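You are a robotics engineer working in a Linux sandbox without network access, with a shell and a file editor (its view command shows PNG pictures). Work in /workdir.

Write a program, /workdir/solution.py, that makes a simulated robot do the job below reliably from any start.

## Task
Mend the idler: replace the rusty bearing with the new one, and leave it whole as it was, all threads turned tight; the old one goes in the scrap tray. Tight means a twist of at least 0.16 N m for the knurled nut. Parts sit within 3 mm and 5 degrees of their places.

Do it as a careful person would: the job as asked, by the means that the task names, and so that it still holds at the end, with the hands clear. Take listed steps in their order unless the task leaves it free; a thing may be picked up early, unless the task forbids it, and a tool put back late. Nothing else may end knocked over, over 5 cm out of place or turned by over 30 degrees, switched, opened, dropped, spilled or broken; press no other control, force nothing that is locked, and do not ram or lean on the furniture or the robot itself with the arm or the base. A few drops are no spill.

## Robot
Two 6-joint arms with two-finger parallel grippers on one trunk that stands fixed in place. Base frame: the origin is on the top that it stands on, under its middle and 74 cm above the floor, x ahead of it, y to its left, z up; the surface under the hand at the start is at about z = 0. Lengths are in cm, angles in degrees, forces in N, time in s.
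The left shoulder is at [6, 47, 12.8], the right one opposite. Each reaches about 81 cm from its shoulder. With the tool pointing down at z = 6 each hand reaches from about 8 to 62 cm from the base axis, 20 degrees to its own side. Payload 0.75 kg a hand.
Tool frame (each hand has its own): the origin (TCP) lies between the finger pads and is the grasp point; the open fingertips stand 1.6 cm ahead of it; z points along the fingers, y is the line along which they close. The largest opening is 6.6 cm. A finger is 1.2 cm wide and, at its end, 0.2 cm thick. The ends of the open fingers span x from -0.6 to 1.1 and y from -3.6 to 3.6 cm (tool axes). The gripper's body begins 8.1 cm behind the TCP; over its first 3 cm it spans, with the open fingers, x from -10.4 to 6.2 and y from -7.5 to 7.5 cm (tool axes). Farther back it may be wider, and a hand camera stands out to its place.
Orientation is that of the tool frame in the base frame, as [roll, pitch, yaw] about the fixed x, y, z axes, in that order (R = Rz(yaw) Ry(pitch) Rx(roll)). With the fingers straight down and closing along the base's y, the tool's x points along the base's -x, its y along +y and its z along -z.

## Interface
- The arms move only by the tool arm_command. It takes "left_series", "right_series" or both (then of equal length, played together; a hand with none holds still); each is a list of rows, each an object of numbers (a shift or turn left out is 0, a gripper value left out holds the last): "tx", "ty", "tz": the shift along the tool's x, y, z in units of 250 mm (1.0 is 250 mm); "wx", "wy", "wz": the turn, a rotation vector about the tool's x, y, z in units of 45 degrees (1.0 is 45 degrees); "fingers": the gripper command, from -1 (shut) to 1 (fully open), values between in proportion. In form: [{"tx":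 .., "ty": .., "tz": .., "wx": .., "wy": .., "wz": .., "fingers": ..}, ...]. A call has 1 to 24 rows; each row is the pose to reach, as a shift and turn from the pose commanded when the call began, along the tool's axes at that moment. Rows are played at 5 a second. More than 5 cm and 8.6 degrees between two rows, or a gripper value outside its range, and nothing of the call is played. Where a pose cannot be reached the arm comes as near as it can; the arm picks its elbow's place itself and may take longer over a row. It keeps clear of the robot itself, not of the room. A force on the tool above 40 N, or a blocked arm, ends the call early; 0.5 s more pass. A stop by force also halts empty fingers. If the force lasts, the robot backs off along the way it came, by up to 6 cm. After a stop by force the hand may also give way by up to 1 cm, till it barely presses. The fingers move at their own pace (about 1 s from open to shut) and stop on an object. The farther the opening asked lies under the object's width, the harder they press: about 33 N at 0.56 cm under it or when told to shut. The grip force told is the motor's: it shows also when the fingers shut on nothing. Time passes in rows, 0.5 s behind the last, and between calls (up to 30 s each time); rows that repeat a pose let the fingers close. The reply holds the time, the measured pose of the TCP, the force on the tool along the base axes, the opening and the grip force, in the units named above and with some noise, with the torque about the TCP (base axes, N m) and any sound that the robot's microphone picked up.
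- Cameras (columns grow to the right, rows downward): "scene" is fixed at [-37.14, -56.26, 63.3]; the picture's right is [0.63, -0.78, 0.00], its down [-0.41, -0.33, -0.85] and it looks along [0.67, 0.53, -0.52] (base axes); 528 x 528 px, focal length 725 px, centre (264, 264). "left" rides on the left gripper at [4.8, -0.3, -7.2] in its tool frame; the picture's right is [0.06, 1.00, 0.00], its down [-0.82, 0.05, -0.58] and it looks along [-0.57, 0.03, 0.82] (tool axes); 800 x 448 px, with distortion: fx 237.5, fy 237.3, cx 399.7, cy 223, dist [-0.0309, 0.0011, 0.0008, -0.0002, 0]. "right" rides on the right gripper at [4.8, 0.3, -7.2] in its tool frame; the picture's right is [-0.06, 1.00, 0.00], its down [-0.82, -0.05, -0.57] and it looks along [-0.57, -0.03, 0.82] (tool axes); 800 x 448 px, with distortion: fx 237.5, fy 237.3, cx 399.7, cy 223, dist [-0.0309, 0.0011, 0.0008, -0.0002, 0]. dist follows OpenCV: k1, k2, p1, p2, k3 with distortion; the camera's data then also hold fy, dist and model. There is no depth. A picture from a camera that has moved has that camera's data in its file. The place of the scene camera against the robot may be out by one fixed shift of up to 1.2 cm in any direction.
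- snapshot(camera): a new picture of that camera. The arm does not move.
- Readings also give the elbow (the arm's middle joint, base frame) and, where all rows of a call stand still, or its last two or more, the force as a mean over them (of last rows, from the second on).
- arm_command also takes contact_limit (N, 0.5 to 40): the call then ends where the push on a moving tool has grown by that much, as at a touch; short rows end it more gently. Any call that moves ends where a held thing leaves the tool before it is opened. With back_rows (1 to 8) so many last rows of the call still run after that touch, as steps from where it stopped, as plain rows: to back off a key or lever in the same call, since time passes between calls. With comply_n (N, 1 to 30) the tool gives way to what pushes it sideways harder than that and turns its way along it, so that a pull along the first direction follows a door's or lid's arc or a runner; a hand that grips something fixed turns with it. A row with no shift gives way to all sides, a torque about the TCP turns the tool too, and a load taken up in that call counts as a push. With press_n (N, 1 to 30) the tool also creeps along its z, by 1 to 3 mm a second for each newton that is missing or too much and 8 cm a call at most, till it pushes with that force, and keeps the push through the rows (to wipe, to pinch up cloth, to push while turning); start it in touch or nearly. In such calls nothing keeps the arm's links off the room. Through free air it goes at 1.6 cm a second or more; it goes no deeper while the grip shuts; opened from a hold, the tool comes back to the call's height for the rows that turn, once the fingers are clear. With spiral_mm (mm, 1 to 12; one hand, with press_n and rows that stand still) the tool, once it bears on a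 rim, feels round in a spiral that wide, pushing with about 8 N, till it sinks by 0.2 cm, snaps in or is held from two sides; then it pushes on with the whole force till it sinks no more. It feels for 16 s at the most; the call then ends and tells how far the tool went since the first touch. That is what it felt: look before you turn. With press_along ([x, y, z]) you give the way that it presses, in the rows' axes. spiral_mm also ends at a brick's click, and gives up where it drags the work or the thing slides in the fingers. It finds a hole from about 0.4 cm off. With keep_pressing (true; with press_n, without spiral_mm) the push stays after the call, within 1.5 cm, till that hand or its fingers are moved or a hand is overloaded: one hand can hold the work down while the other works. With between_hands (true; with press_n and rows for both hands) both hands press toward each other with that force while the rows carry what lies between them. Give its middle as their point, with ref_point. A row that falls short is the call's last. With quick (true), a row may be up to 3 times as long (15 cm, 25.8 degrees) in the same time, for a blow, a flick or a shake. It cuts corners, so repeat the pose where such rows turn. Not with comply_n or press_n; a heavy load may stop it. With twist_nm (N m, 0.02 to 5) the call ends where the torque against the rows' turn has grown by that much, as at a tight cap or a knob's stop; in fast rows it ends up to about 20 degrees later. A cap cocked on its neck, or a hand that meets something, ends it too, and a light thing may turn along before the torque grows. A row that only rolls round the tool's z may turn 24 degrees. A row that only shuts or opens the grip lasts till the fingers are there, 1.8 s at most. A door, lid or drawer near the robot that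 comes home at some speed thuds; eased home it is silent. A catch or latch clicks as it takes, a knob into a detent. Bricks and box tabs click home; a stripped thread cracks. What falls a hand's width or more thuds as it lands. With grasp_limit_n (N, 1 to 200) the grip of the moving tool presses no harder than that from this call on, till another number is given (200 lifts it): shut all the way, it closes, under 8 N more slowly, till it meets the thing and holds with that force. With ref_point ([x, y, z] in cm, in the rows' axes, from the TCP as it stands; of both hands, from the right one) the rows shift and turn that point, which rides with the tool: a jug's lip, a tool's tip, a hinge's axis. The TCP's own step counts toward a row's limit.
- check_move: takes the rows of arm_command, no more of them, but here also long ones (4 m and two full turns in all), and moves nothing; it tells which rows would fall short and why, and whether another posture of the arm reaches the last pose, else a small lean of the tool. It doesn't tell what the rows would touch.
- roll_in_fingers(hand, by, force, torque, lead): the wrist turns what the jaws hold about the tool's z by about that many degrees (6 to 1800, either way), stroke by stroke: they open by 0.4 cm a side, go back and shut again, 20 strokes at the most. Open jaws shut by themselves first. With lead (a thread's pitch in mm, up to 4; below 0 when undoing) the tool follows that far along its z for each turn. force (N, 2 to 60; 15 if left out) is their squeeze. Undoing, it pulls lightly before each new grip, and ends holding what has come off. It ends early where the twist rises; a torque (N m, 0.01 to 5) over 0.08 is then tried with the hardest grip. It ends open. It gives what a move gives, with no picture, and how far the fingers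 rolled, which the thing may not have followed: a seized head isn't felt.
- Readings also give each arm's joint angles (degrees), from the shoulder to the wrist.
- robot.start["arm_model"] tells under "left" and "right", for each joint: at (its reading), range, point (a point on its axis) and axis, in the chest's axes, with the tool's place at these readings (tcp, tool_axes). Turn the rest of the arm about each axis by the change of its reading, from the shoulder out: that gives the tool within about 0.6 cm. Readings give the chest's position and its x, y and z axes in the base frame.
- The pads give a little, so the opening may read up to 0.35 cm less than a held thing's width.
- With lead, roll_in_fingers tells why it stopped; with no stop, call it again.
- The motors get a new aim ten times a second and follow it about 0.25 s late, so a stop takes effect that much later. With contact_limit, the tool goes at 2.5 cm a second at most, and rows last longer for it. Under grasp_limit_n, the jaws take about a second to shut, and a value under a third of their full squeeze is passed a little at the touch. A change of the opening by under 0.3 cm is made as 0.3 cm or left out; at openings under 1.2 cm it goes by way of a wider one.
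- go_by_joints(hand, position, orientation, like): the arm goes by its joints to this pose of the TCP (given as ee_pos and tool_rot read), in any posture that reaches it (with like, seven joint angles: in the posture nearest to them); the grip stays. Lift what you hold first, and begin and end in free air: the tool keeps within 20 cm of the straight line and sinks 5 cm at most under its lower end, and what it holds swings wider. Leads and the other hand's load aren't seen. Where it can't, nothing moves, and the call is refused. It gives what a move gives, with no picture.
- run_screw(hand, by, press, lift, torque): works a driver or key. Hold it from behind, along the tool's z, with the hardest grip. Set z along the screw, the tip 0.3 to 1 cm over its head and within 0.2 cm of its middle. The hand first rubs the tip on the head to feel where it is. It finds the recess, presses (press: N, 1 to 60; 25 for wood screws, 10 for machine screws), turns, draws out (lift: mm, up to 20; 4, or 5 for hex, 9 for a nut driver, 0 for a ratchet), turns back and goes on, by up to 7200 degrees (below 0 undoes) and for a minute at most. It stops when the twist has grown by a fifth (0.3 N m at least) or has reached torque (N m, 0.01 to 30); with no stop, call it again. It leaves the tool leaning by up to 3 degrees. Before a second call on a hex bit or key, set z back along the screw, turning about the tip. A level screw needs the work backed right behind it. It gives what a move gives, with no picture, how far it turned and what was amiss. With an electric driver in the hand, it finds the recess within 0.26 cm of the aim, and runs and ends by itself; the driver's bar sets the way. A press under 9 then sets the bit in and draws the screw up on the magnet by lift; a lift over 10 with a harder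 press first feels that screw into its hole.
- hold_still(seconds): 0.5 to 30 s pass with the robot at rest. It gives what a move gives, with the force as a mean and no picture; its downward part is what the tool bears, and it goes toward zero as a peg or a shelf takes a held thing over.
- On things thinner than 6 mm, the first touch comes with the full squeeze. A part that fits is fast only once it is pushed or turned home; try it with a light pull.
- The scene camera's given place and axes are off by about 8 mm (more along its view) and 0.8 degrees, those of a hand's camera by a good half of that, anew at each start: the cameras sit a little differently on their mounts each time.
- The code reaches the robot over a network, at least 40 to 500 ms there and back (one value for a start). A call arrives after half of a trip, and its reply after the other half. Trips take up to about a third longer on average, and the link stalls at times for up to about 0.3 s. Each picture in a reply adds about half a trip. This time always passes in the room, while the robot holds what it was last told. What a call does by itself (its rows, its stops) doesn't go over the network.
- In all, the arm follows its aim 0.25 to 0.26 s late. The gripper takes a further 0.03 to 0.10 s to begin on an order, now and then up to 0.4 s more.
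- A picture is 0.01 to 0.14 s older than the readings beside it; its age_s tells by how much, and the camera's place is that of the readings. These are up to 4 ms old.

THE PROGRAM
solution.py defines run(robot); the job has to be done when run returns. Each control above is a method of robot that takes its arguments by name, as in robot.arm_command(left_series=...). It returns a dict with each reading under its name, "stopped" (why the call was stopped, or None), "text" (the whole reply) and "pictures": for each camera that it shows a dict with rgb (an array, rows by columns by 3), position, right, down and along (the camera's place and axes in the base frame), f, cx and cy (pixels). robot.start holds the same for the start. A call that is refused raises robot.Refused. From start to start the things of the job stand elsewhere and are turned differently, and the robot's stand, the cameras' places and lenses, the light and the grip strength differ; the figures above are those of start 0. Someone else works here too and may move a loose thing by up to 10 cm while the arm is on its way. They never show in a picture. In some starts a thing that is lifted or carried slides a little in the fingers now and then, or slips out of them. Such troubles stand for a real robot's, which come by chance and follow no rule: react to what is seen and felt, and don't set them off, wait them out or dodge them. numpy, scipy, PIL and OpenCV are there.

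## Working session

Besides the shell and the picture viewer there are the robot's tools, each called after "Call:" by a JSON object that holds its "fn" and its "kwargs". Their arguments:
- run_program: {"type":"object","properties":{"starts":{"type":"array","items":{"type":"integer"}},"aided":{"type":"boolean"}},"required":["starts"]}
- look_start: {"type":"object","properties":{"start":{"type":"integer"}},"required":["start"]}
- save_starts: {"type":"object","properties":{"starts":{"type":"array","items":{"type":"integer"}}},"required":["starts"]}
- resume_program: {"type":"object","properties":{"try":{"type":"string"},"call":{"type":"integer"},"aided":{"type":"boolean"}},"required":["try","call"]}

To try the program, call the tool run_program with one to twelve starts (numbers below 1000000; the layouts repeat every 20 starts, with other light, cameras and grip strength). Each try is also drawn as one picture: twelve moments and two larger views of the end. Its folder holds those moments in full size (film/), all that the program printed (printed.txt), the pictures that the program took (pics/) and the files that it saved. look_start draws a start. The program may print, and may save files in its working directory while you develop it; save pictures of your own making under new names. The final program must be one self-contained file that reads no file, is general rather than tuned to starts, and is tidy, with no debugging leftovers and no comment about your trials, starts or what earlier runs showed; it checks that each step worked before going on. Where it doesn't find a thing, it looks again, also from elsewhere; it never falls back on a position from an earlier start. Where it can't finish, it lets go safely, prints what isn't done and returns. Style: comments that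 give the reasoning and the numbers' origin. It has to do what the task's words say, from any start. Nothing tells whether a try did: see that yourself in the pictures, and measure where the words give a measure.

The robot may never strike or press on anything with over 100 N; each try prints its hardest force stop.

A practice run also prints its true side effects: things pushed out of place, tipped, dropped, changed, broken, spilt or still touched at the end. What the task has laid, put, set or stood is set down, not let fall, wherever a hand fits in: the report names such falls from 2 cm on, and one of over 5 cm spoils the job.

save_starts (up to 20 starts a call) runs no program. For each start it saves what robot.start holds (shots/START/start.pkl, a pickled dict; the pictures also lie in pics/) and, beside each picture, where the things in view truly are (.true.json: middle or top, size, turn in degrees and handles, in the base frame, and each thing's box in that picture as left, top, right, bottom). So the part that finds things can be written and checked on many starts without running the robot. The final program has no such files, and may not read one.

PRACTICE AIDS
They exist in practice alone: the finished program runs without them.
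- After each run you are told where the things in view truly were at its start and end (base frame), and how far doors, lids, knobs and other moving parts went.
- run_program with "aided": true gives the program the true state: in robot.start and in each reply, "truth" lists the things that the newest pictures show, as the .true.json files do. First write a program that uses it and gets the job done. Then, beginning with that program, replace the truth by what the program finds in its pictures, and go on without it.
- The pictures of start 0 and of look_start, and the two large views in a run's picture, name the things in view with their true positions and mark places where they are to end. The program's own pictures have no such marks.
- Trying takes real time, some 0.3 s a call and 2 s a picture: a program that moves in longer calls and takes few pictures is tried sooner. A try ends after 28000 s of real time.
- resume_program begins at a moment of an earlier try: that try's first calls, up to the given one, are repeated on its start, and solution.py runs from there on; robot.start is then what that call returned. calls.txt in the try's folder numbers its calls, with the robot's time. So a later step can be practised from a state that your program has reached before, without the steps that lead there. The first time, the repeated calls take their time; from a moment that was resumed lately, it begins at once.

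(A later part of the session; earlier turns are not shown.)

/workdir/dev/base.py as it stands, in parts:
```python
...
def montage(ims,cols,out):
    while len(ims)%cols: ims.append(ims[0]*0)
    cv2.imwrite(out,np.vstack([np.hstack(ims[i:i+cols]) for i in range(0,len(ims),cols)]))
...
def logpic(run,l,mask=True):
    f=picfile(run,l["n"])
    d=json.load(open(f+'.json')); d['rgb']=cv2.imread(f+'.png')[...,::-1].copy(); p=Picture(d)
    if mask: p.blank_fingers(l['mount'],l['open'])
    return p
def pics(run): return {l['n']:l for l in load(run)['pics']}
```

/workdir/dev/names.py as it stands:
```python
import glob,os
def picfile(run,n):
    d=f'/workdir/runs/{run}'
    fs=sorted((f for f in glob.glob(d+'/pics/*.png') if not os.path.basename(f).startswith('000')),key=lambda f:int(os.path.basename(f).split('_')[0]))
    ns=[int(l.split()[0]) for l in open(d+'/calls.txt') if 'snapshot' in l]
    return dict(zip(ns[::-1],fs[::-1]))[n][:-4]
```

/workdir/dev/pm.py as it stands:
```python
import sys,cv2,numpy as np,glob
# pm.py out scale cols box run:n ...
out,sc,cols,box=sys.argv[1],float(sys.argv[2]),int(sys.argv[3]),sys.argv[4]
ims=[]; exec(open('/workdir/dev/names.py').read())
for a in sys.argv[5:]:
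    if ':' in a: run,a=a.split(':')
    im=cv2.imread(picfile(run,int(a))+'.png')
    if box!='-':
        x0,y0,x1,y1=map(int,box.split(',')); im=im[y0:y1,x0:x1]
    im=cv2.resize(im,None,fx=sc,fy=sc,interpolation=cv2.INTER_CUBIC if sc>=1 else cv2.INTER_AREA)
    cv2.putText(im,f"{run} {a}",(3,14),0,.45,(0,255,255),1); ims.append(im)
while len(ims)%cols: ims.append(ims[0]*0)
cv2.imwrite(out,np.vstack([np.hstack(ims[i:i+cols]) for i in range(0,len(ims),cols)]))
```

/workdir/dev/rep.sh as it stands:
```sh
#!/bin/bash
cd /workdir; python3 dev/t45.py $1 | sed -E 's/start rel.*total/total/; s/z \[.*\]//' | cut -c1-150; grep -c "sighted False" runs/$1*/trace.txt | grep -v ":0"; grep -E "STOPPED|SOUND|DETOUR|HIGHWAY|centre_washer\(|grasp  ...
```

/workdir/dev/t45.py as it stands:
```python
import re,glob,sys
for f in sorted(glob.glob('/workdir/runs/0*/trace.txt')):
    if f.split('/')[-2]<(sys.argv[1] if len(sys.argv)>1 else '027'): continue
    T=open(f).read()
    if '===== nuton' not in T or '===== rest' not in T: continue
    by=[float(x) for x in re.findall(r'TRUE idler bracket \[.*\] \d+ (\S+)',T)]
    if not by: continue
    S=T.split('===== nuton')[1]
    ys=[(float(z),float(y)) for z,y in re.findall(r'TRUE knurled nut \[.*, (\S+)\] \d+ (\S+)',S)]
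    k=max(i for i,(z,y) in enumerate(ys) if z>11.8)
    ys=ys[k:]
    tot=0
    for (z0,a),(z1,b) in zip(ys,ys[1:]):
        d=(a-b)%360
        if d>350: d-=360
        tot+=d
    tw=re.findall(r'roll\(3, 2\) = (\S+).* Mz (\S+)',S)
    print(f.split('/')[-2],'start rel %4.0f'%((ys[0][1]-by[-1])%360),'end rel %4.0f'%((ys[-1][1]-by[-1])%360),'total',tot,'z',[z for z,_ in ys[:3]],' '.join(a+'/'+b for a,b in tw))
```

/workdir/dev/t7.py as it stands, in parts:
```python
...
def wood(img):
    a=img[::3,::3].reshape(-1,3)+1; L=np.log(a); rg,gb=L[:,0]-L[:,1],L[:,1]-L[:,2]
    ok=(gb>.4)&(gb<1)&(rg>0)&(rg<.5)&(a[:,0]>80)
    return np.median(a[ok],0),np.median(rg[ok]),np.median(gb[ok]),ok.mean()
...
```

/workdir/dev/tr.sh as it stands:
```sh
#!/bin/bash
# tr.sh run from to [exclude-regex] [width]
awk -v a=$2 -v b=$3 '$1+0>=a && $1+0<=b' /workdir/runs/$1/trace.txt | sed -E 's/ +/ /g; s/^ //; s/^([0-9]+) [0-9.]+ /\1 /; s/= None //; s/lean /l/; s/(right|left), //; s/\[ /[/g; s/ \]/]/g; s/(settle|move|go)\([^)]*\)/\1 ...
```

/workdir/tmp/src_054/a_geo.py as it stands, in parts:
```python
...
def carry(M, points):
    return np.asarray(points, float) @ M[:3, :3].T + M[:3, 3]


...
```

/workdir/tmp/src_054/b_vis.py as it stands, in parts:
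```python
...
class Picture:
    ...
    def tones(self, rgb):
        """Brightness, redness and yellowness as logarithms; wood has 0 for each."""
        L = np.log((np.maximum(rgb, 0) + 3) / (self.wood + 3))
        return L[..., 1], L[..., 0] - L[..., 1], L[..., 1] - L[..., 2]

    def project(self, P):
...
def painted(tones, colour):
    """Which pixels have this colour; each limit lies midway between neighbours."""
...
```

Call:
{"fn": "run_program", "kwargs": {"starts": [245,207,209,210,211,212,213,215,216,217,218,219], "aided": true}}

```text
start 245: the program ran to its end; ended at 1054 s after 595 calls; force stops 0; side effects: none; picture: runs/054_start245/film.png
truly, at the start (base frame, cm): idler bracket middle [41.0, 4.7, 5.5], turned -57.0 degrees; new bearing middle [38.3, 35.3, 1.5], turned -165.0 degrees; step pulley middle [41.0, 4.7, 6.4], turned -57.0 degrees; flanged bush middle [41.0, 4.7, 8.4], turned -57.0 degrees; end washer middle [41.0, 4.7, 9.9], turned -57.0 degrees; knurled nut middle [41.0, 4.7, 10.9], turned -57.0 degrees; scrap top [42.2, -27.1, 0.4], turned -122.0 degrees; scrap tray middle [42.2, -27.1, 1.3], turned -122.0 degrees; pulley leaflet middle [62.3, 1.2, 13.3], turned -87.0 degrees; spares board middle [38.6, 37.6, 0.8], turned -123.0 degrees
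truly, at the end (base frame, cm): idler bracket middle [41.0, 4.7, 5.5], turned -57.0 degrees; step pulley middle [41.0, 4.7, 6.4], turned -57.0 degrees; flanged bush middle [41.0, 4.7, 8.4], turned -57.0 degrees; end washer middle [41.0, 4.7, 9.9], turned -56.0 degrees; knurled nut middle [41.0, 4.7, 10.9], turned -32.0 degrees; rusty bearing middle [42.2, -27.3, 1.0], turned -158.0 degrees; scrap top [42.2, -27.1, 0.4], turned -122.0 degrees; spares board middle [38.6, 37.6, 0.8], turned -123.0 degrees; scrap tray middle [42.2, -27.1, 1.3], turned -122.0 degrees
survey@0 nutoff@34 stackoff@149 scrap@206 newon@323 stackon@396 nuton@467 rest@593 DONE 595 1053.6 left wall 2592 cpu 14

start 207: the program ran to its end; ended at 1081 s after 537 calls; force stops 0; side effects: none; picture: runs/054_start207/film.png
truly, at the start (base frame, cm): idler bracket middle [5.5, 20.3, 5.5], turned -63.0 degrees; new bearing middle [26.2, 31.4, 1.1], turned 180.0 degrees; step pulley middle [5.5, 20.3, 6.4], turned -63.0 degrees; end washer middle [5.5, 20.3, 9.9], turned -63.0 degrees; knurled nut middle [5.5, 20.3, 10.9], turned -63.0 degrees; scrap top [25.5, -21.4, 0.4], turned -65.0 degrees; spares board middle [24.5, 39.2, 0.8], turned -69.0 degrees; scrap tray middle [25.5, -21.4, 1.3], turned -65.0 degrees; pulley leaflet middle [46.7, 4.0, 13.3], turned -88.0 degrees
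truly, at the end (base frame, cm): idler bracket middle [5.5, 20.6, 5.5], turned -63.0 degrees; step pulley middle [5.5, 20.6, 6.4], turned -56.0 degrees; end washer middle [5.5, 20.6, 9.9], turned -57.0 degrees; knurled nut middle [5.5, 20.6, 10.9], turned -3.0 degrees; rusty bearing middle [25.4, -21.5, 1.0], turned -72.0 degrees; scrap top [25.5, -21.4, 0.4], turned -65.0 degrees; spares board middle [24.5, 39.2, 0.8], turned -69.0 degrees; scrap tray middle [25.5, -21.4, 1.3], turned -65.0 degrees; pulley leaflet middle [46.7, 4.0, 13.3], turned -88.0 degrees
survey@0 nutoff@35 stackoff@136 scrap@181 newon@275 stackon@376 nuton@436 rest@535 DONE 537 1080.5 left wall 2493 cpu 14

start 209: the program ran to its end; ended at 958 s after 533 calls; force stops 0; side effects: none; picture: runs/054_start209/film.png
truly, at the start (base frame, cm): idler bracket middle [27.1, 15.8, 5.5], turned -76.0 degrees; new bearing middle [26.1, 34.3, 1.1], turned 41.0 degrees; step pulley middle [27.1, 15.8, 6.4], turned -76.0 degrees; flanged bush middle [27.1, 15.8, 8.4], turned -76.0 degrees; end washer middle [27.1, 15.8, 9.9], turned -76.0 degrees; knurled nut middle [27.1, 15.8, 10.9], turned -76.0 degrees; scrap top [25.8, -20.1, 0.4], turned -112.0 degrees; pulley leaflet middle [47.0, 11.0, 13.3], turned -93.0 degrees; spares board middle [28.0, 42.4, 0.8], turned -87.0 degrees; scrap tray middle [25.8, -20.1, 1.3], turned -112.0 degrees
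truly, at the end (base frame, cm): idler bracket middle [26.9, 16.0, 5.5], turned -77.0 degrees; step pulley middle [27.0, 16.0, 6.4], turned -91.0 degrees; flanged bush middle [27.0, 16.0, 8.4], turned -91.0 degrees; end washer middle [26.9, 15.9, 9.9], turned -93.0 degrees; knurled nut middle [26.9, 16.0, 10.9], turned -39.0 degrees; rusty bearing middle [25.8, -20.1, 1.0], turned 178.0 degrees; scrap top [25.8, -20.1, 0.4], turned -112.0 degrees; spares board middle [28.0, 42.4, 0.8], turned -87.0 degrees; pulley leaflet middle [47.0, 11.0, 13.3], turned -93.0 degrees; scrap tray middle [25.8, -20.1, 1.3], turned -112.0 degrees
survey@0 nutoff@34 stackoff@131 scrap@178 newon@265 stackon@363 nuton@426 rest@532 DONE 533 958.2 left wall 2265 cpu 14

start 210: the program ran to its end; ended at 926 s after 558 calls; force stops 0; side effects: none; picture: runs/054_start210/film.png
truly, at the start (base frame, cm): idler bracket middle [26.4, 3.2, 5.5], turned -101.0 degrees; new bearing middle [24.0, 37.5, 1.2], turned 123.0 degrees; step pulley middle [26.4, 3.2, 6.4], turned -101.0 degrees; flanged bush middle [26.4, 3.2, 8.4], turned -101.0 degrees; end washer middle [26.4, 3.2, 9.9], turned -101.0 degrees; knurled nut middle [26.4, 3.2, 10.9], turned -101.0 degrees; scrap top [39.4, -20.9, 0.4], turned -62.0 degrees; pulley leaflet middle [52.5, 16.0, 13.3], turned -83.0 degrees; scrap tray middle [39.4, -20.9, 1.3], turned -62.0 degrees; spares board middle [28.1, 42.1, 0.8], turned -64.0 degrees
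truly, at the end (base frame, cm): idler bracket middle [26.9, 3.8, 5.5], turned -94.0 degrees; step pulley middle [26.9, 3.8, 6.4], turned -100.0 degrees; flanged bush middle [26.9, 3.8, 8.4], turned -100.0 degrees; end washer middle [26.9, 3.8, 9.9], turned -99.0 degrees; knurled nut middle [26.9, 3.8, 10.9], turned -42.0 degrees; rusty bearing middle [39.8, -20.8, 1.0], turned -175.0 degrees; scrap top [39.5, -20.9, 0.4], turned -62.0 degrees; spares board middle [28.1, 42.1, 0.8], turned -64.0 degrees; scrap tray middle [39.5, -20.9, 1.3], turned -62.0 degrees; pulley leaflet middle [52.5, 16.0, 13.3], turned -83.0 degrees
survey@0 nutoff@33 stackoff@135 scrap@197 newon@284 stackon@387 nuton@443 rest@556 DONE 558 926.0 left wall 2259 cpu 14

start 211: the program ran to its end; ended at 1143 s after 698 calls; force stops 0; side effects: none; picture: runs/054_start211/film.png
truly, at the start (base frame, cm): idler bracket middle [23.7, 5.9, 5.5], turned -80.0 degrees; new bearing middle [36.2, 37.6, 1.5], turned 79.0 degrees; step pulley middle [23.7, 5.9, 6.4], turned -80.0 degrees; flanged bush middle [23.7, 5.9, 8.4], turned -80.0 degrees; end washer middle [23.7, 5.9, 9.9], turned -80.0 degrees; knurled nut middle [23.7, 5.9, 10.9], turned -80.0 degrees; scrap top [37.9, -28.4, 0.4], turned -99.0 degrees; pulley leaflet middle [54.4, 17.0, 13.3], turned -89.0 degrees; scrap tray middle [37.9, -28.4, 1.3], turned -99.0 degrees; spares board middle [33.9, 34.7, 0.8], turned -88.0 degrees
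truly, at the end (base frame, cm): idler bracket middle [24.0, 6.3, 5.5], turned -76.0 degrees; step pulley middle [23.9, 6.3, 6.4], turned -79.0 degrees; flanged bush middle [23.9, 6.3, 8.4], turned -79.0 degrees; end washer middle [24.0, 6.2, 9.9], turned -78.0 degrees; knurled nut middle [24.0, 6.3, 10.9], turned -25.0 degrees; rusty bearing middle [38.0, -27.9, 1.0], turned -177.0 degrees; scrap top [37.9, -28.4, 0.4], turned -99.0 degrees; spares board middle [33.9, 34.7, 0.8], turned -88.0 degrees; scrap tray middle [37.9, -28.4, 1.3], turned -99.0 degrees; pulley leaflet middle [54.4, 17.0, 13.3], turned -89.0 degrees
survey@0 nutoff@35 stackoff@150 scrap@205 [325: the scrap tray was not found] [389: the scrap tray was not found] newon@456 stackon@529 nuton@587 rest@697 DONE 698 1142.7 left wall 2420 cpu 20

start 212: the program ran to its end; ended at 837 s after 495 calls; force stops 0; side effects: none; picture: runs/054_start212/film.png
truly, at the start (base frame, cm): idler bracket middle [26.5, 7.7, 5.5], turned -112.0 degrees; new bearing middle [27.2, 28.1, 1.5], turned -140.0 degrees; step pulley middle [26.5, 7.7, 6.4], turned -112.0 degrees; flanged bush middle [26.5, 7.7, 8.4], turned -112.0 degrees; end washer middle [26.5, 7.7, 9.9], turned -112.0 degrees; knurled nut middle [26.5, 7.7, 10.9], turned -112.0 degrees; scrap top [33.7, -26.7, 0.4], turned -75.0 degrees; pulley leaflet middle [50.0, 8.9, 13.3], turned -83.0 degrees; spares board middle [26.8, 31.6, 0.8], turned -95.0 degrees; scrap tray middle [33.7, -26.7, 1.3], turned -75.0 degrees
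truly, at the end (base frame, cm): idler bracket middle [25.8, 7.7, 5.5], turned -119.0 degrees; step pulley middle [25.8, 7.7, 6.4], turned -122.0 degrees; end washer middle [25.8, 7.7, 9.9], turned -119.0 degrees; knurled nut middle [25.8, 7.7, 10.9], turned -82.0 degrees; rusty bearing middle [33.6, -26.8, 1.0], turned 178.0 degrees; scrap top [33.7, -26.7, 0.4], turned -75.0 degrees; spares board middle [26.8, 31.6, 0.8], turned -95.0 degrees; scrap tray middle [33.7, -26.7, 1.3], turned -75.0 degrees; pulley leaflet middle [50.0, 8.9, 13.3], turned -83.0 degrees
survey@0 nutoff@33 stackoff@127 scrap@180 newon@265 stackon@323 nuton@386 rest@494 DONE 495 837.3 left wall 2067 cpu 13

start 213: the program ran to its end; ended at 1087 s after 611 calls; force stops 0; side effects: none; picture: runs/054_start213/film.png
truly, at the start (base frame, cm): idler bracket middle [14.5, 0.5, 5.5], turned -76.0 degrees; new bearing middle [36.7, 40.4, 1.5], turned 136.0 degrees; step pulley middle [14.5, 0.5, 6.4], turned -76.0 degrees; flanged bush middle [14.5, 0.5, 8.4], turned -76.0 degrees; end washer middle [14.5, 0.5, 9.9], turned -76.0 degrees; knurled nut middle [14.5, 0.5, 10.9], turned -76.0 degrees; scrap top [39.0, -12.8, 0.4], turned -101.0 degrees; scrap tray middle [39.0, -12.8, 1.3], turned -101.0 degrees; pulley leaflet middle [55.2, 22.5, 13.3], turned -88.0 degrees; spares board middle [33.2, 39.0, 0.8], turned -57.0 degrees
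truly, at the end (base frame, cm): idler bracket middle [14.5, 0.6, 5.5], turned -76.0 degrees; step pulley middle [14.6, 0.5, 6.4], turned -73.0 degrees; flanged bush middle [14.6, 0.5, 8.4], turned -73.0 degrees; end washer middle [14.5, 0.5, 9.9], turned -74.0 degrees; knurled nut middle [14.5, 0.6, 10.9], turned -73.0 degrees; rusty bearing middle [39.5, -12.5, 1.0], turned 12.0 degrees; scrap top [39.0, -12.8, 0.4], turned -101.0 degrees; spares board middle [33.2, 39.0, 0.8], turned -57.0 degrees; pulley leaflet middle [55.2, 22.5, 13.3], turned -88.0 degrees; scrap tray middle [39.0, -12.8, 1.3], turned -101.0 degrees
survey@0 nutoff@32 stackoff@139 scrap@196 [233: the rusty bearing slipped out of the left hand] newon@373 stackon@437 nuton@503 rest@608 DONE 611 1087.2 left wall 2440 cpu 25

start 215: the program ran to its end; ended at 1007 s after 500 calls; force stops 0; side effects: none; picture: runs/054_start215/film.png
truly, at the start (base frame, cm): idler bracket middle [14.6, 2.6, 5.5], turned -87.0 degrees; new bearing middle [21.3, 28.9, 1.5], turned -85.0 degrees; step pulley middle [14.6, 2.6, 6.4], turned -87.0 degrees; flanged bush middle [14.6, 2.6, 8.4], turned -87.0 degrees; end washer middle [14.6, 2.6, 9.9], turned -87.0 degrees; knurled nut middle [14.6, 2.6, 10.9], turned -87.0 degrees; scrap top [22.7, -19.7, 0.4], turned -85.0 degrees; pulley leaflet middle [39.7, 12.6, 13.3], turned -94.0 degrees; scrap tray middle [22.7, -19.7, 1.3], turned -85.0 degrees; spares board middle [21.5, 35.7, 0.8], turned -128.0 degrees
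truly, at the end (base frame, cm): idler bracket middle [14.6, 2.7, 5.5], turned -87.0 degrees; step pulley middle [14.6, 2.6, 6.4], turned -88.0 degrees; flanged bush middle [14.6, 2.6, 8.4], turned -88.0 degrees; end washer middle [14.5, 2.6, 9.9], turned -87.0 degrees; knurled nut middle [14.6, 2.7, 10.9], turned -41.0 degrees; rusty bearing middle [23.0, -19.7, 1.0], turned -126.0 degrees; scrap top [22.7, -19.7, 0.4], turned -85.0 degrees; spares board middle [21.5, 35.7, 0.8], turned -128.0 degrees; pulley leaflet middle [39.7, 12.6, 13.3], turned -94.0 degrees; scrap tray middle [22.7, -19.7, 1.3], turned -85.0 degrees
survey@0 nutoff@33 stackoff@137 scrap@192 newon@270 stackon@342 nuton@398 rest@498 DONE 500 1007.3 left wall 2348 cpu 13

start 216: the program ran to its end; ended at 1006 s after 541 calls; force stops 0; side effects: none; picture: runs/054_start216/film.png
truly, at the start (base frame, cm): idler bracket middle [15.0, -5.7, 5.5], turned -137.0 degrees; new bearing middle [25.0, 35.5, 1.0], turned -164.0 degrees; step pulley middle [15.0, -5.7, 6.4], turned -137.0 degrees; flanged bush middle [15.0, -5.7, 8.4], turned -137.0 degrees; end washer middle [15.0, -5.7, 9.9], turned -137.0 degrees; knurled nut middle [15.0, -5.7, 10.9], turned -137.0 degrees; scrap top [25.7, -26.3, 0.4], turned -91.0 degrees; scrap tray middle [25.7, -26.3, 1.3], turned -91.0 degrees; spares board middle [33.4, 32.3, 0.8], turned -66.0 degrees; pulley leaflet middle [48.4, -12.4, 13.3], turned -92.0 degrees
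truly, at the end (base frame, cm): idler bracket middle [14.5, -5.8, 5.5], turned -133.0 degrees; new bearing middle [14.5, -5.8, 3.4], turned 117.0 degrees; step pulley middle [14.5, -5.7, 6.4], turned -139.0 degrees; flanged bush middle [14.5, -5.8, 8.4], turned -139.0 degrees; end washer middle [14.5, -5.7, 9.9], turned -137.0 degrees; knurled nut middle [14.5, -5.8, 10.9], turned -46.0 degrees; rusty bearing middle [26.1, -26.3, 1.0], turned 146.0 degrees; scrap top [25.7, -26.3, 0.4], turned -91.0 degrees; spares board middle [33.4, 32.3, 0.8], turned -66.0 degrees; scrap tray middle [25.7, -26.3, 1.3], turned -91.0 degrees; pulley leaflet middle [48.4, -12.4, 13.3], turned -92.0 degrees
survey@0 nutoff@32 stackoff@140 scrap@196 newon@247 stackon@364 nuton@430 rest@539 DONE 541 1005.8 right wall 2462 cpu 14

start 217: the program ran to its end; ended at 1144 s after 540 calls; force stops 0; side effects: none; picture: runs/054_start217/film.png
truly, at the start (base frame, cm): idler bracket middle [16.6, 8.7, 5.5], turned -113.0 degrees; new bearing middle [29.5, 28.7, 1.1], turned 31.0 degrees; step pulley middle [16.6, 8.7, 6.4], turned -113.0 degrees; flanged bush middle [16.6, 8.7, 8.4], turned -113.0 degrees; end washer middle [16.6, 8.7, 9.9], turned -113.0 degrees; knurled nut middle [16.6, 8.7, 10.9], turned -113.0 degrees; scrap top [38.2, -28.5, 0.4], turned -85.0 degrees; pulley leaflet middle [52.5, 10.6, 13.3], turned -91.0 degrees; scrap tray middle [38.2, -28.5, 1.3], turned -85.0 degrees; spares board middle [35.2, 31.1, 0.8], turned -86.0 degrees
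truly, at the end (base frame, cm): idler bracket middle [17.5, 9.3, 5.5], turned -105.0 degrees; step pulley middle [17.6, 9.3, 6.4], turned -90.0 degrees; end washer middle [17.5, 9.3, 9.9], turned -90.0 degrees; knurled nut middle [17.5, 9.3, 10.9], turned -91.0 degrees; rusty bearing middle [38.2, -28.5, 1.0], turned -148.0 degrees; scrap top [38.2, -28.5, 0.4], turned -85.0 degrees; spares board middle [35.2, 31.1, 0.8], turned -86.0 degrees; scrap tray middle [38.2, -28.5, 1.3], turned -85.0 degrees; pulley leaflet middle [52.5, 10.6, 13.3], turned -91.0 degrees
survey@0 nutoff@33 stackoff@134 scrap@179 newon@265 stackon@368 nuton@432 rest@538 DONE 540 1143.4 left wall 2616 cpu 14

start 218: the program ran to its end; ended at 857 s after 532 calls; force stops 0; side effects: none; picture: runs/054_start218/film.png
truly, at the start (base frame, cm): idler bracket middle [24.7, -1.2, 5.5], turned -115.0 degrees; new bearing middle [25.1, 44.0, 1.3], turned 8.0 degrees; step pulley middle [24.7, -1.2, 6.4], turned -115.0 degrees; flanged bush middle [24.7, -1.2, 8.4], turned -115.0 degrees; end washer middle [24.7, -1.2, 9.9], turned -115.0 degrees; knurled nut middle [24.7, -1.2, 10.9], turned -115.0 degrees; scrap top [31.2, -24.5, 0.4], turned -75.0 degrees; pulley leaflet middle [49.3, 0.0, 13.3], turned -86.0 degrees; scrap tray middle [31.2, -24.5, 1.3], turned -75.0 degrees; spares board middle [28.6, 37.5, 0.8], turned -69.0 degrees
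truly, at the end (base frame, cm): idler bracket middle [24.7, -1.2, 5.5], turned -115.0 degrees; new bearing middle [24.7, -1.2, 3.4], turned -37.0 degrees; step pulley middle [24.7, -1.2, 6.4], turned -118.0 degrees; flanged bush middle [24.7, -1.2, 8.4], turned -118.0 degrees; end washer middle [24.7, -1.2, 9.9], turned -118.0 degrees; knurled nut middle [24.7, -1.2, 10.9], turned -86.0 degrees; rusty bearing middle [31.1, -24.4, 1.0], turned -152.0 degrees; scrap top [31.2, -24.5, 0.4], turned -75.0 degrees; spares board middle [28.6, 37.5, 0.8], turned -69.0 degrees; scrap tray middle [31.2, -24.5, 1.3], turned -75.0 degrees; pulley leaflet middle [49.3, 0.0, 13.3], turned -86.0 degrees
survey@0 nutoff@32 stackoff@133 scrap@187 newon@237 stackon@343 nuton@420 rest@530 DONE 532 856.7 right wall 2179 cpu 13

start 219: the program ran to its end; ended at 992 s after 500 calls; force stops 0; side effects: none; picture: runs/054_start219/film.png
truly, at the start (base frame, cm): idler bracket middle [32.6, 11.2, 5.5], turned -132.0 degrees; new bearing middle [33.8, 39.5, 1.5], turned -139.0 degrees; step pulley middle [32.6, 11.2, 6.4], turned -132.0 degrees; flanged bush middle [32.6, 11.2, 8.4], turned -132.0 degrees; end washer middle [32.6, 11.2, 9.9], turned -132.0 degrees; knurled nut middle [32.6, 11.2, 10.9], turned -132.0 degrees; scrap top [34.6, -28.9, 0.4], turned -61.0 degrees; pulley leaflet middle [54.4, 9.7, 13.3], turned -90.0 degrees; scrap tray middle [34.6, -28.9, 1.3], turned -61.0 degrees; spares board middle [31.9, 36.9, 0.8], turned -104.0 degrees
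truly, at the end (base frame, cm): idler bracket middle [32.6, 11.2, 5.5], turned -132.0 degrees; step pulley middle [32.7, 11.2, 6.4], turned -131.0 degrees; flanged bush middle [32.7, 11.2, 8.4], turned -131.0 degrees; end washer middle [32.6, 11.3, 9.9], turned -132.0 degrees; knurled nut middle [32.6, 11.2, 10.9], turned -84.0 degrees; rusty bearing middle [34.5, -28.8, 1.0], turned 171.0 degrees; scrap top [34.6, -28.9, 0.4], turned -61.0 degrees; spares board middle [31.9, 36.9, 0.8], turned -104.0 degrees; scrap tray middle [34.6, -28.9, 1.3], turned -61.0 degrees; pulley leaflet middle [54.4, 9.7, 13.3], turned -90.0 degrees
survey@0 nutoff@34 stackoff@140 scrap@189 newon@279 stackon@344 nuton@395 rest@499 DONE 500 991.5 left wall 2351 cpu 13
```

```bash
cd /workdir && dev/rep.sh 054; grep -n "spot_slab" runs/054_start211/trace.txt | sed -E 's/ +/ /g' | cut -c1-100
```

```text
054_start207 total 2153.0  2.29/0.10 2.85/0.25 2.29/0.32
054_start209 total 2157.0  1.77/0.27 2.68/0.36
054_start210 total 2151.0  1.50/0.31
054_start211 total 2157.0  1.91/0.25 3.08/0.30 2.99/0.29 2.71/0.33 2.92/0.35 2.81/0.48
054_start212 total 2164.0  2.78/0.09 2.36/0.21 2.39/0.35
054_start213 total 2154.0  2.38/0.15 3.10/0.13 2.43/0.17 2.75/0.32 3.09/0.33 2.59/0.40
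054_start215 total 2155.0  1.11/0.38
054_start216 total 2151.0  1.44/0.31
054_start217 total 2158.0  2.22/0.32 2.63/0.34 3.05/0.38 2.72/0.42 3.05/0.42 2.95/0.44 2.99/0.37 3.61/0.33 2.91/0.27 3.08/0.20 3.67/0.00 2.29/0.20
054_start218 total 2158.0  1.28/0.27 3.13/0.30
054_start219 total 2156.0  1.89/0.20 3.11/0.12 3.59/0.09 2.13/0.25 2.97/0.31 2.74/0.39
054_start245 total 2158.0  1.69/0.40 2.80/0.37
runs/054_start207/trace.txt:1
runs/054_start210/trace.txt:1
runs/054_start211/trace.txt:2
runs/054_start217/trace.txt:1
207: 104 228.6 height_on_shaft(nut, 0.05) = None tip [ 0.28 -0.2 11.13] lean 0.9 q5 166 open 4.49 Mz 0.03 
210: 501 826.9 height_on_shaft(nut, 0.05) = None tip [ 0.11 -0.59 11.23] lean 1.2 q5 -166 open 4.52 Mz -0.04 
211: 71 140.1 height_on_shaft(nut, 0.05) = None tip [ 0.13 -0.36 10.95] lean 0.7 q5 166 open 4.52 Mz 0.03 
213: 233 424.6 STOPPED stopped in row 11 (left hand): the held thing left the tool F [-2.8, 6.2, -4.0]
213: 233 424.6 SOUND heard: thud
213: 239 432.2 height_on_shaft(rusty bearing, 0.20) = None tip [ 0.12 1.46 13.06] lean 0.3 q5 2 open 4.73 Mz 0.03 
213: 280 511.3 measure_held(right) = False tip [ 4.92 -23.11 3.44] lean 0.5 q5 0 open 1.05 Mz 0.00 part [ 5.53 -23.25 4.12]/89.9 held [-0.17 -0.6 -0.6
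217: 80 195.1 height_on_shaft(nut, 0.05) = None tip [ 0.25 -0.41 11.09] lean 0.5 q5 166 open 4.51 Mz 0.04 
1: 0 0.0 spot_slab() = (0.59,[23.28 6.73 0. ]/0.0) 
2: 0 0.0 spot_slab() = (0.34,[24.37 4.82 0. ]/0.0) 
3: 0 0.0 spot_slab() = (0.30,[22.78 4.23 0. ]/0.0) 
4: 0 0.0 spot_slab() = (0.67,[ 36.42 -27.24 0. ]/0.0) 
5: 0 0.0 spot_slab() = (0.90,[ 38.5 -28.5 0. ]/0.0) 
6: 0 0.0 spot_slab() = (0.76,[ 37.23 -29.28 0. ]/0.0) 
7: 0 0.0 spot_slab() = (0.74,[34.11 35.45 0. ]/0.0) 
8: 0 0.0 spot_slab() = (0.23,[ 39. -29.5 0. ]/0.0) 
9: 0 0.0 spot_slab() = (0.88,[32.75 32.47 0. ]/0.0) 
24: 6 12.9 spot_slab() = (0.54,[23.88 5.23 0. ]/0.0) 
39: 20 43.1 spot_slab() = (0.52,[22.5 4.8 0. ]/0.0) 
49: 29 63.5 spot_slab() = (0.47,[ 38.2 -27.9 0. ]/0.0) 
52: 32 69.5 spot_slab() = (0.85,[33.35 35.47 0. ]/0.0) 
374: 299 509.6 spot_slab() = (0.27,[ 38.2 -27.9 0. ]/0.0) 
376: 301 511.0 spot_slab() = (0.27,[ 38.2 -27.9 0. ]/0.0) 
378: 303 513.4 spot_slab() = (0.40,[ 37.9 -27.9 0. ]/0.0) 
380: 305 515.9 spot_slab() = (0.27,[ 38.2 -27.9 0. ]/0.0) 
382: 307 519.4 spot_slab() = (0.49,[ 36.8 -29.1 0. ]/0.0) 
384: 309 522.8 spot_slab() = (0.28,[ 38.3 -27.9 0. ]/0.0) 
386: 311 524.3 spot_slab() = (0.23,[ 38.2 -27.9 0. ]/0.0) 
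388: 313 525.6 spot_slab() = (0.27,[ 38.2 -27.9 0. ]/0.0) 
390: 315 528.8 spot_slab() = (0.79,[ 38.2 -27.7 0. ]/0.0) 
392: 317 532.0 spot_slab() = (0.28,[ 38.2 -28. 0. ]/0.0) 
394: 319 535.7 spot_slab() = (0.51,[ 38.18 -26.11 0. ]/0.0) 
396: 321 539.5 spot_slab() = (0.29,[ 38.18 -27.91 0. ]/0.0) 
398: 323 542.4 spot_slab() = (0.44,[ 38.5 -27.7 0. ]/0.0) 
400: 325 545.4 spot_slab() = (0.27,[ 38.2 -28. 0. ]/0.0) 
449: 363 607.1 spot_slab() = (0.28,[ 38.2 -27.9 0. ]/0.0) 
451: 365 608.4 spot_slab() = (0.27,[ 38.2 -27.9 0. ]/0.0) 
453: 367 610.8 spot_slab() = (0.40,[ 37.9 -27.9 0. ]/0.0) 
455: 369 613.2 spot_slab() = (0.28,[ 38.2 -27.9 0. ]/0.0) 
457: 371 616.5 spot_slab() = (0.49,[ 36.8 -29.1 0. ]/0.0) 
459: 373 619.8 spot_slab() = (0.28,[ 38.3 -27.9 0. ]/0.0) 
461: 375 621.4 spot_slab() = (0.23,[ 38.2 -27.9 0. ]/0.0) 
463: 377 622.8 spot_slab() = (0.27,[ 38.2 -27.9 0. ]/0.0) 
465: 379 626.0 spot_slab() = (0.81,[ 37.95 -27.67 0. ]/0.0) 
467: 381 629.1 spot_slab() = (0.27,[ 38.25 -27.97 0. ]/0.0) 
469: 383 632.9 spot_slab() = (0.51,[ 38.1 -26.2 0. ]/0.0) 
471: 385 636.6 spot_slab() = (0.28,[ 38.15 -27.97 0. ]/0.0) 
473: 387 639.6 spot_slab() = (0.47,[ 38.53 -27.45 0. ]/0.0) 
475: 389 642.5 spot_slab() = (0.26,[ 38.23 -28.05 0. ]/0.0) 
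524: 433 710.2 spot_slab() = (0.27,[ 38.2 -27.9 0. ]/0.0) 
526: 435 711.5 spot_slab() = (0.28,[ 38.2 -27.9 0. ]/0.0) 
528: 437 713.9 spot_slab() = (0.82,[ 37.9 -27.9 0. ]/0.0) 
530: 439 716.2 spot_slab() = (0.28,[ 38.2 -27.9 0. ]/0.0) 
532: 441 719.8 spot_slab() = (0.50,[ 36.8 -29.1 0. ]/0.0) 
534: 443 723.1 spot_slab() = (0.28,[ 38.3 -27.9 0. ]/0.0) 
536: 445 724.7 spot_slab() = (0.23,[ 38.2 -27.9 0. ]/0.0) 
538: 447 726.0 spot_slab() = (0.27,[ 38.2 -27.9 0. ]/0.0) 
540: 449 729.2 spot_slab() = (0.80,[ 38.2 -27.7 0. ]/0.0) 
542: 451 732.4 spot_slab() = (0.28,[ 38.2 -28. 0. ]/0.0) 
544: 453 736.3 spot_slab() = (0.50,[ 37.93 -26.06 0. ]/0.0) 
546: 455 740.0 spot_slab() = (0.84,[ 38.23 -27.86 0. ]/0.0) 
```

```bash
cd /workdir && dev/tr.sh 054_start213 228 373 "sighted|settle|move|refit|go tip|roomiest|release|TRUE (idler|step|end|flan|knur|new|spares|scrap)" 150 | head -60
```

```text
228 TRUE rusty bearing [14.6, 0.5, 10.4] 0 0
230 TRUE rusty bearing [14.6, 0.5, 11.1] 0 0
232 TRUE rusty bearing [14.6, 0.6, 11.7] 0 0
232 < slide = 11.52 tip [0.01 0.16 11.78] l0.2 q5 1 open 2.75 Mz 0.02 part [0.03 0.03 11.52]/0.1 
232 free_place(5, [2]) = [27. 6. 0.]/0.0 
233 TROUBLE the rusty bearing slipped out of the left hand
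233 STOPPED stopped in row 11 (left hand): the held thing left the tool; the commanded pose is now the measured one F [-2.8, 6.2, -4.0]
233 SOUND heard: thud
238 TRUE rusty bearing [21.8, 4.0, 1.4] 90 0
239 height_on_shaft(rusty bearing, 0.20) tip [0.12 1.46 13.06] l0.3 q5 2 open 4.73 Mz 0.03 
247 posture([3], rusty bearing, [21.38 3.96 1.5]) = [20.97 3.59 1.08]/90.0 
247 < inspect = [20.97 3.59 1.08]/90.0 tip [8.27 4.49 9.29] l0.1 q5 53 open 4.73 Mz 0.05 
247 < sweep = [20.97 3.59 1.08]/90.0 tip [8.27 4.49 9.29] l0.1 q5 53 open 4.73 Mz 0.05 
247 < search = [20.97 3.59 1.08]/90.0 tip [8.27 4.49 9.29] l0.1 q5 53 open 4.73 Mz 0.05 
249 < recover tip [8.27 4.49 9.29] l0.1 q5 53 open 4.73 Mz 0.05 
261 posture([3], rusty bearing, [20.97 4.59 1.5]) = [21.71 4.97 1.27]/89.3 
261 < inspect = [21.71 4.97 1.27]/89.3 tip [4.96 2.13 11.01] l0.3 q5 51 open 5.00 Mz 0.05 
261 < sweep = [21.71 4.97 1.27]/89.3 tip [4.96 2.13 11.01] l0.3 q5 51 open 5.00 Mz 0.05 
261 < search = [21.71 4.97 1.27]/89.3 tip [4.96 2.13 11.01] l0.3 q5 51 open 5.00 Mz 0.05 
276 grip(rusty bearing, [21.62 4.99 1.37]/89.4, 200) = True tip [7.17 3.34 0.69] l0.1 q5 -44 open 1.05 Mz 0.01 part [7.08 3.5 1.37]/9.9 
277 free_place(12, [1]) = [19. -22. 0.]/0.0 
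280 TRUE rusty bearing [19.3, -22.5, 4.2] 90 0
280 measure_held(right) = False tip [4.92 -23.11 3.44] l0.5 q5 0 open 1.05 Mz 0.00 part [5.53 -23.25 4.12]/89.9 held [-0.17 -0.6 -0.67]/89.5
289 lower([19. -22. -0.68]/0.0) = True tip [5.04 -23.01 0.73] l0.6 q5 -0 open 1.05 Mz -0.10 part [5.65 -23.13 1.41]/89.6 
293 TRUE rusty bearing [19.5, -22.3, 1.4] 90 0
301 posture([3], rusty bearing, [19. -21.5 1.5]) = [18.76 -21.38 1.28]/89.6 
301 < inspect = [18.76 -21.38 1.28]/89.6 tip [3.14 -23.54 10.92] l0.2 q5 52 open 3.84 Mz 0.03 
301 < sweep = [18.76 -21.38 1.28]/89.6 tip [3.14 -23.54 10.92] l0.2 q5 52 open 3.84 Mz 0.03 
301 < search = [18.76 -21.38 1.28]/89.6 tip [3.14 -23.54 10.92] l0.2 q5 52 open 3.84 Mz 0.03 
301 < lay tip [3.14 -23.54 10.92] l0.2 q5 52 open 3.84 Mz 0.03 
301 < carry_clear tip [3.14 -23.54 10.92] l0.2 q5 52 open 3.84 Mz 0.03 
301 < pick tip [3.14 -23.54 10.92] l0.2 q5 52 open 3.84 Mz 0.03 
310 posture([3], rusty bearing, [19.01 -21.63 1.5]) = [18.8 -21.38 1.17]/89.9 
310 < inspect = [18.8 -21.38 1.17]/89.9 tip [3.15 -23.31 10.93] l0.1 q5 53 open 5.03 Mz 0.07 
310 < sweep = [18.8 -21.38 1.17]/89.9 tip [3.15 -23.31 10.93] l0.1 q5 53 open 5.03 Mz 0.07 
310 < search = [18.8 -21.38 1.17]/89.9 tip [3.15 -23.31 10.93] l0.1 q5 53 open 5.03 Mz 0.07 
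320 grip(rusty bearing, [18.7 -21.46 1.5]/89.8, 200) = True tip [5.04 -22.74 1.] l20.1 q5 -120 open 2.89 Mz 0.03 part [4.73 -22.58 1.5]/89.8 
322 TRUE rusty bearing [19.6, -22.2, 3.5] 90 0
322 measure_held(right) = True tip [5.07 -22.71 3.08] l20.0 q5 -117 open 2.89 Mz -0.09 part [4.68 -22.5 3.46]/88.8 held [-0.55 0. -0.21]/68.8
322 < grasp = True tip [5.07 -22.71 3.08] l20.0 q5 -117 open 2.89 Mz -0.09 part [4.68 -22.5 3.46]/88.8 
322 free_place(12, [1]) = [19. -22. 0.]/0.0 
325 TRUE rusty bearing [19.5, -22.5, 3.9] 35 0
325 measure_held(right) = True tip [4.97 -23.08 3.48] l35.0 q5 39 open 2.86 Mz -0.02 part [5.52 -23.21 3.43]/34.5 held [-0.49 0. -0.29]/69.6
333 lower([19. -22. -0.61]/35.0) = True tip [4.93 -23.15 0.85] l35.3 q5 36 open 2.86 Mz 0.10 part [5.48 -23.28 0.8]/34.3 
337 TRUE rusty bearing [19.7, -22.6, 0.6] 0 0
337 < lay tip [4.98 -23.09 4.36] l35.1 q5 39 open 3.88 Mz -0.14 
337 < turn_upright tip [4.98 -23.09 4.36] l35.1 q5 39 open 3.88 Mz -0.14 
337 < pick tip [4.98 -23.09 4.36] l35.1 q5 39 open 3.88 Mz -0.14 
341 < sweep = [19.28 -21.97 0.58]/9.7 tip [4.47 -25.15 15.8] l0.3 q5 -0 open 4.96 Mz -0.03 
341 < search = [19.28 -21.97 0.58]/9.7 tip [4.47 -25.15 15.8] l0.3 q5 -0 open 4.96 Mz -0.03 
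346 posture([2], rusty bearing, [19.46 -22.03 1.66]) = [19.46 -22.02 0.16]/0.1 
346 < examine = [19.46 -22.02 0.16]/0.1 tip [6. -25.06 5.72] l10.0 q5 -59 open 4.96 Mz -0.03 
354 grip(rusty bearing, [19.33 -21.93 0.12]/0.1, 200) = True tip [5.31 -23.22 0.25] l0.1 q5 -0 open 2.86 Mz 0.00 part [5.34 -23.15 0.12]/0.1 
356 TRUE rusty bearing [19.8, -22.6, 2.6] 0 0
356 measure_held(right) = True tip [5.38 -23.25 2.33] l0.4 q5 -1 open 2.86 Mz -0.03 part [5.42 -23.17 2.14]/0.4 held [-0.09 0. 0.19]/0.5
356 < grasp = True tip [5.38 -23.25 2.33] l0.4 q5 -1 open 2.86 Mz -0.03 part [5.42 -23.17 2.14]/0.4 
356 < pick tip [5.38 -23.25 2.33] l0.4 q5 -1 open 2.86 Mz -0.03 part [5.42 -23.17 2.14]/0.4 
358 TRUE rusty bearing [39.2, -12.9, 3.2] 1 0
358 measure_held(right) = True tip [24.57 -13.28 2.82] l1.0 q5 44 open 2.86 Mz 0.03 part [24.68 -13.29 2.59]/0.3 held [-0.12 -0.02 0.23]/1.2
366 lower([38.7 -12.03 -0.87]/1.2) = True tip [24.84 -12.98 0.54] l0.9 q5 44 open 2.86 Mz -0.04 part [24.96 -12.99 0.31]/0.7 
```

```bash
cd /workdir && python3 - <<'E'
import sys; sys.path.insert(0,'dev')
from base import *
run='054_start211'; L=pics(run); ims=[];ms=[]
for n in (29,299,315):
    p=logpic(run,L[n]); t=p.tones(p.image)
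    m=np.dstack([painted(t,'wood')*.4,painted(t,'rust')*.5,painted(t,'red')])*255
    c=np.int32(p.project(carry(inv(L[n]['cam']),[[38.2,-27.9,1]]))[0])
    s=np.s_[c[1]-70:c[1]+70,c[0]-70:c[0]+70]
    ims.append(cv2.resize(np.uint8(p.image[...,::-1])[s],None,fx=3,fy=3)); ms.append(cv2.resize(np.uint8(m)[s],None,fx=3,fy=3,interpolation=0))
    print(n,p.wood,[np.array(p.tones(p.image[c[1]+a-2:c[1]+a+2,c[0]+b-2:c[0]+b+2].mean((0,1)))) for a,b in ((0,20),(0,-20),(18,0),(-18,0))])
montage(ims+ms,3,'tmp/a.png')
E
```

```text
29 [116.  103.   62.5] [array([-0.34,  0.35, -0.52], dtype=float32), array([-0.36,  0.32, -0.52], dtype=float32), array([-0.26,  0.28, -0.53], dtype=float32), array([-0.54,  0.41, -0.5 ], dtype=float32)]
299 [150. 120.  75.] [array([-0.5 ,  0.22, -0.5 ]), array([-0.5 ,  0.21, -0.5 ]), array([-0.47,  0.12, -0.49]), array([-0.67,  0.3 , -0.47])]Traceback (most recent call last):
  File "<stdin>", line 9, in <module>
cv2.error: OpenCV(4.12.0) /io/opencv/modules/imgproc/src/resize.cpp:4208: error: (-215:Assertion failed) !ssize.empty() in function 'resize'
```

View /workdir/tmp/a.png

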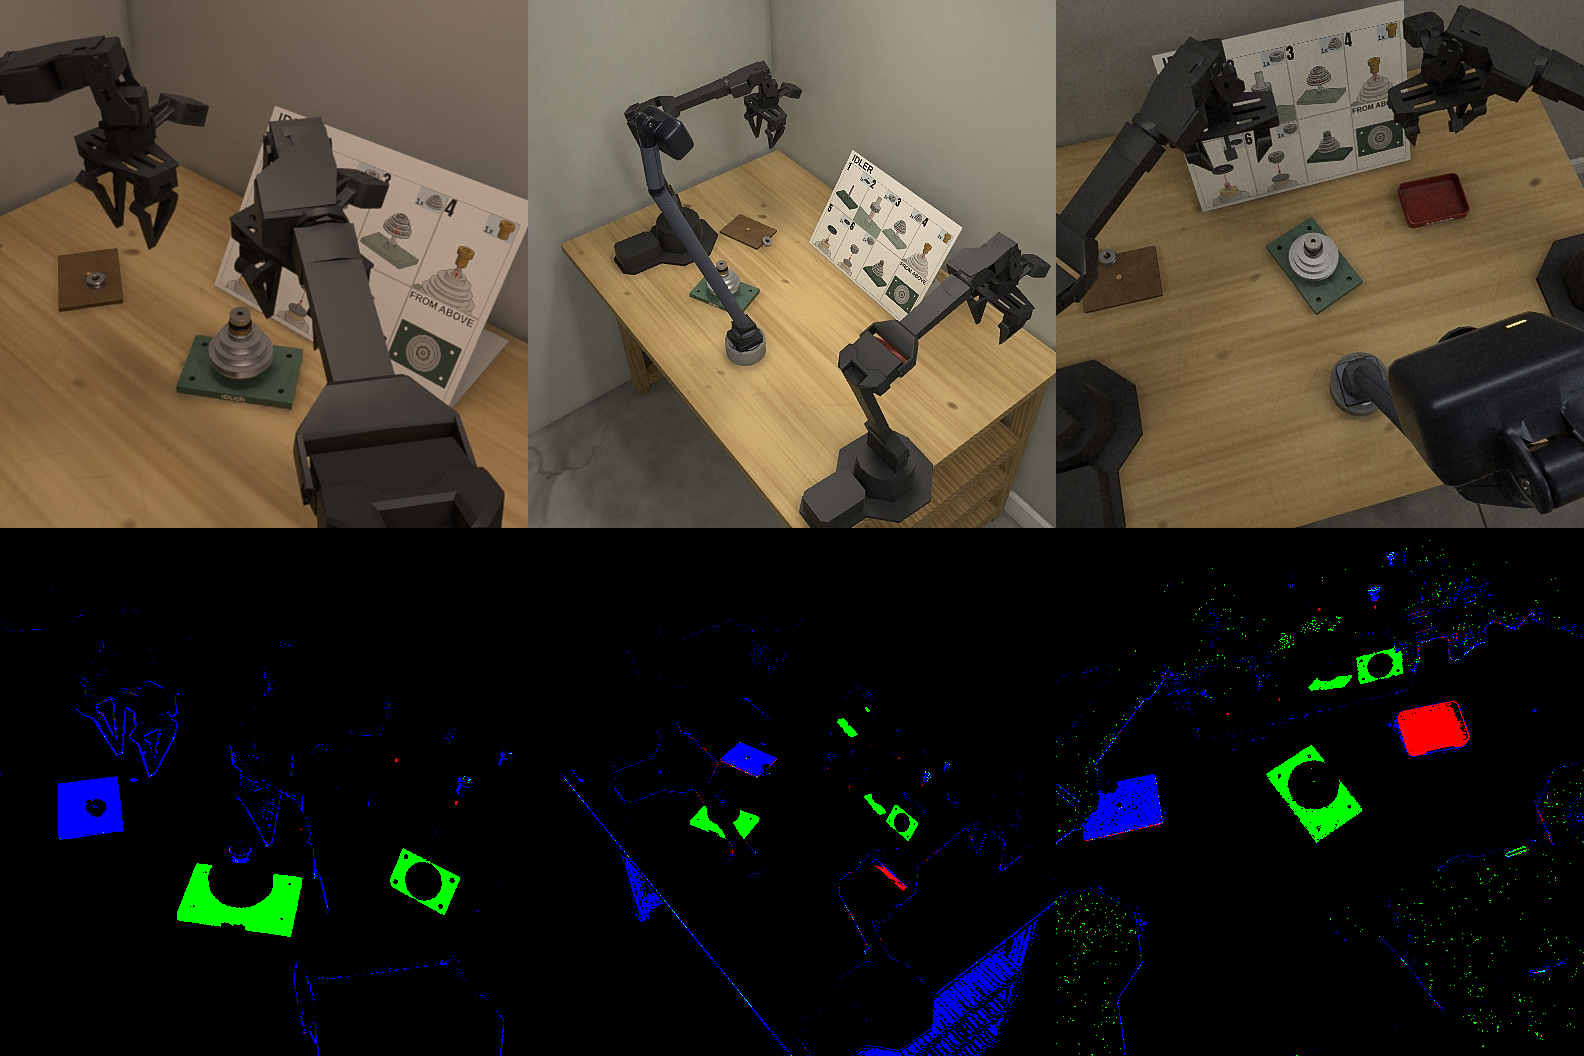

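```bash
cd /workdir && python3 dev/pm.py tmp/a.png .6 3 - 054_start211:29 299 315 303 437 455; python3 - <<'E'
import sys; sys.path.insert(0,'dev')
from base import *
run='054_start211'; L=pics(run)
print([(n,l['side'][0],*logpic(run,l).wood.astype(int).tolist()) for n,l in L.items() if n<34 or 255<n<326])
E
```

```text
[(4, 'r', 113, 100, 60), (6, 'r', 125, 117, 81), (8, 'r', 87, 74, 41), (10, 'r', 129, 120, 84), (12, 'r', 140, 131, 92), (14, 'r', 124, 115, 81), (18, 'l', 145, 116, 73), (20, 'l', 181, 145, 94), (22, 'l', 177, 142, 92), (24, 'l', 200, 161, 105), (26, 'l', 158, 126, 81), (29, 'r', 116, 103, 62), (32, 'l', 156, 125, 80), (259, 'r', 125, 114, 79), (261, 'r', 150, 120, 75), (263, 'r', 78, 65, 30), (266, 'r', 94, 81, 48), (269, 'r', 150, 120, 75), (280, 'r', 150, 120, 75), (283, 'r', 150, 120, 75), (286, 'r', 129, 120, 84), (297, 'r', 150, 120, 75), (299, 'r', 150, 120, 75), (301, 'r', 150, 120, 75), (303, 'r', 150, 120, 75), (305, 'r', 150, 120, 75), (307, 'r', 85, 71, 31), (309, 'r', 150, 120, 75), (311, 'r', 150, 120, 75), (313, 'r', 150, 120, 75), (315, 'r', 143, 132, 93), (317, 'r', 150, 120, 75), (319, 'r', 88, 75, 44), (321, 'r', 150, 120, 75), (323, 'r', 120, 108, 73), (325, 'r', 150, 120, 75)]
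```

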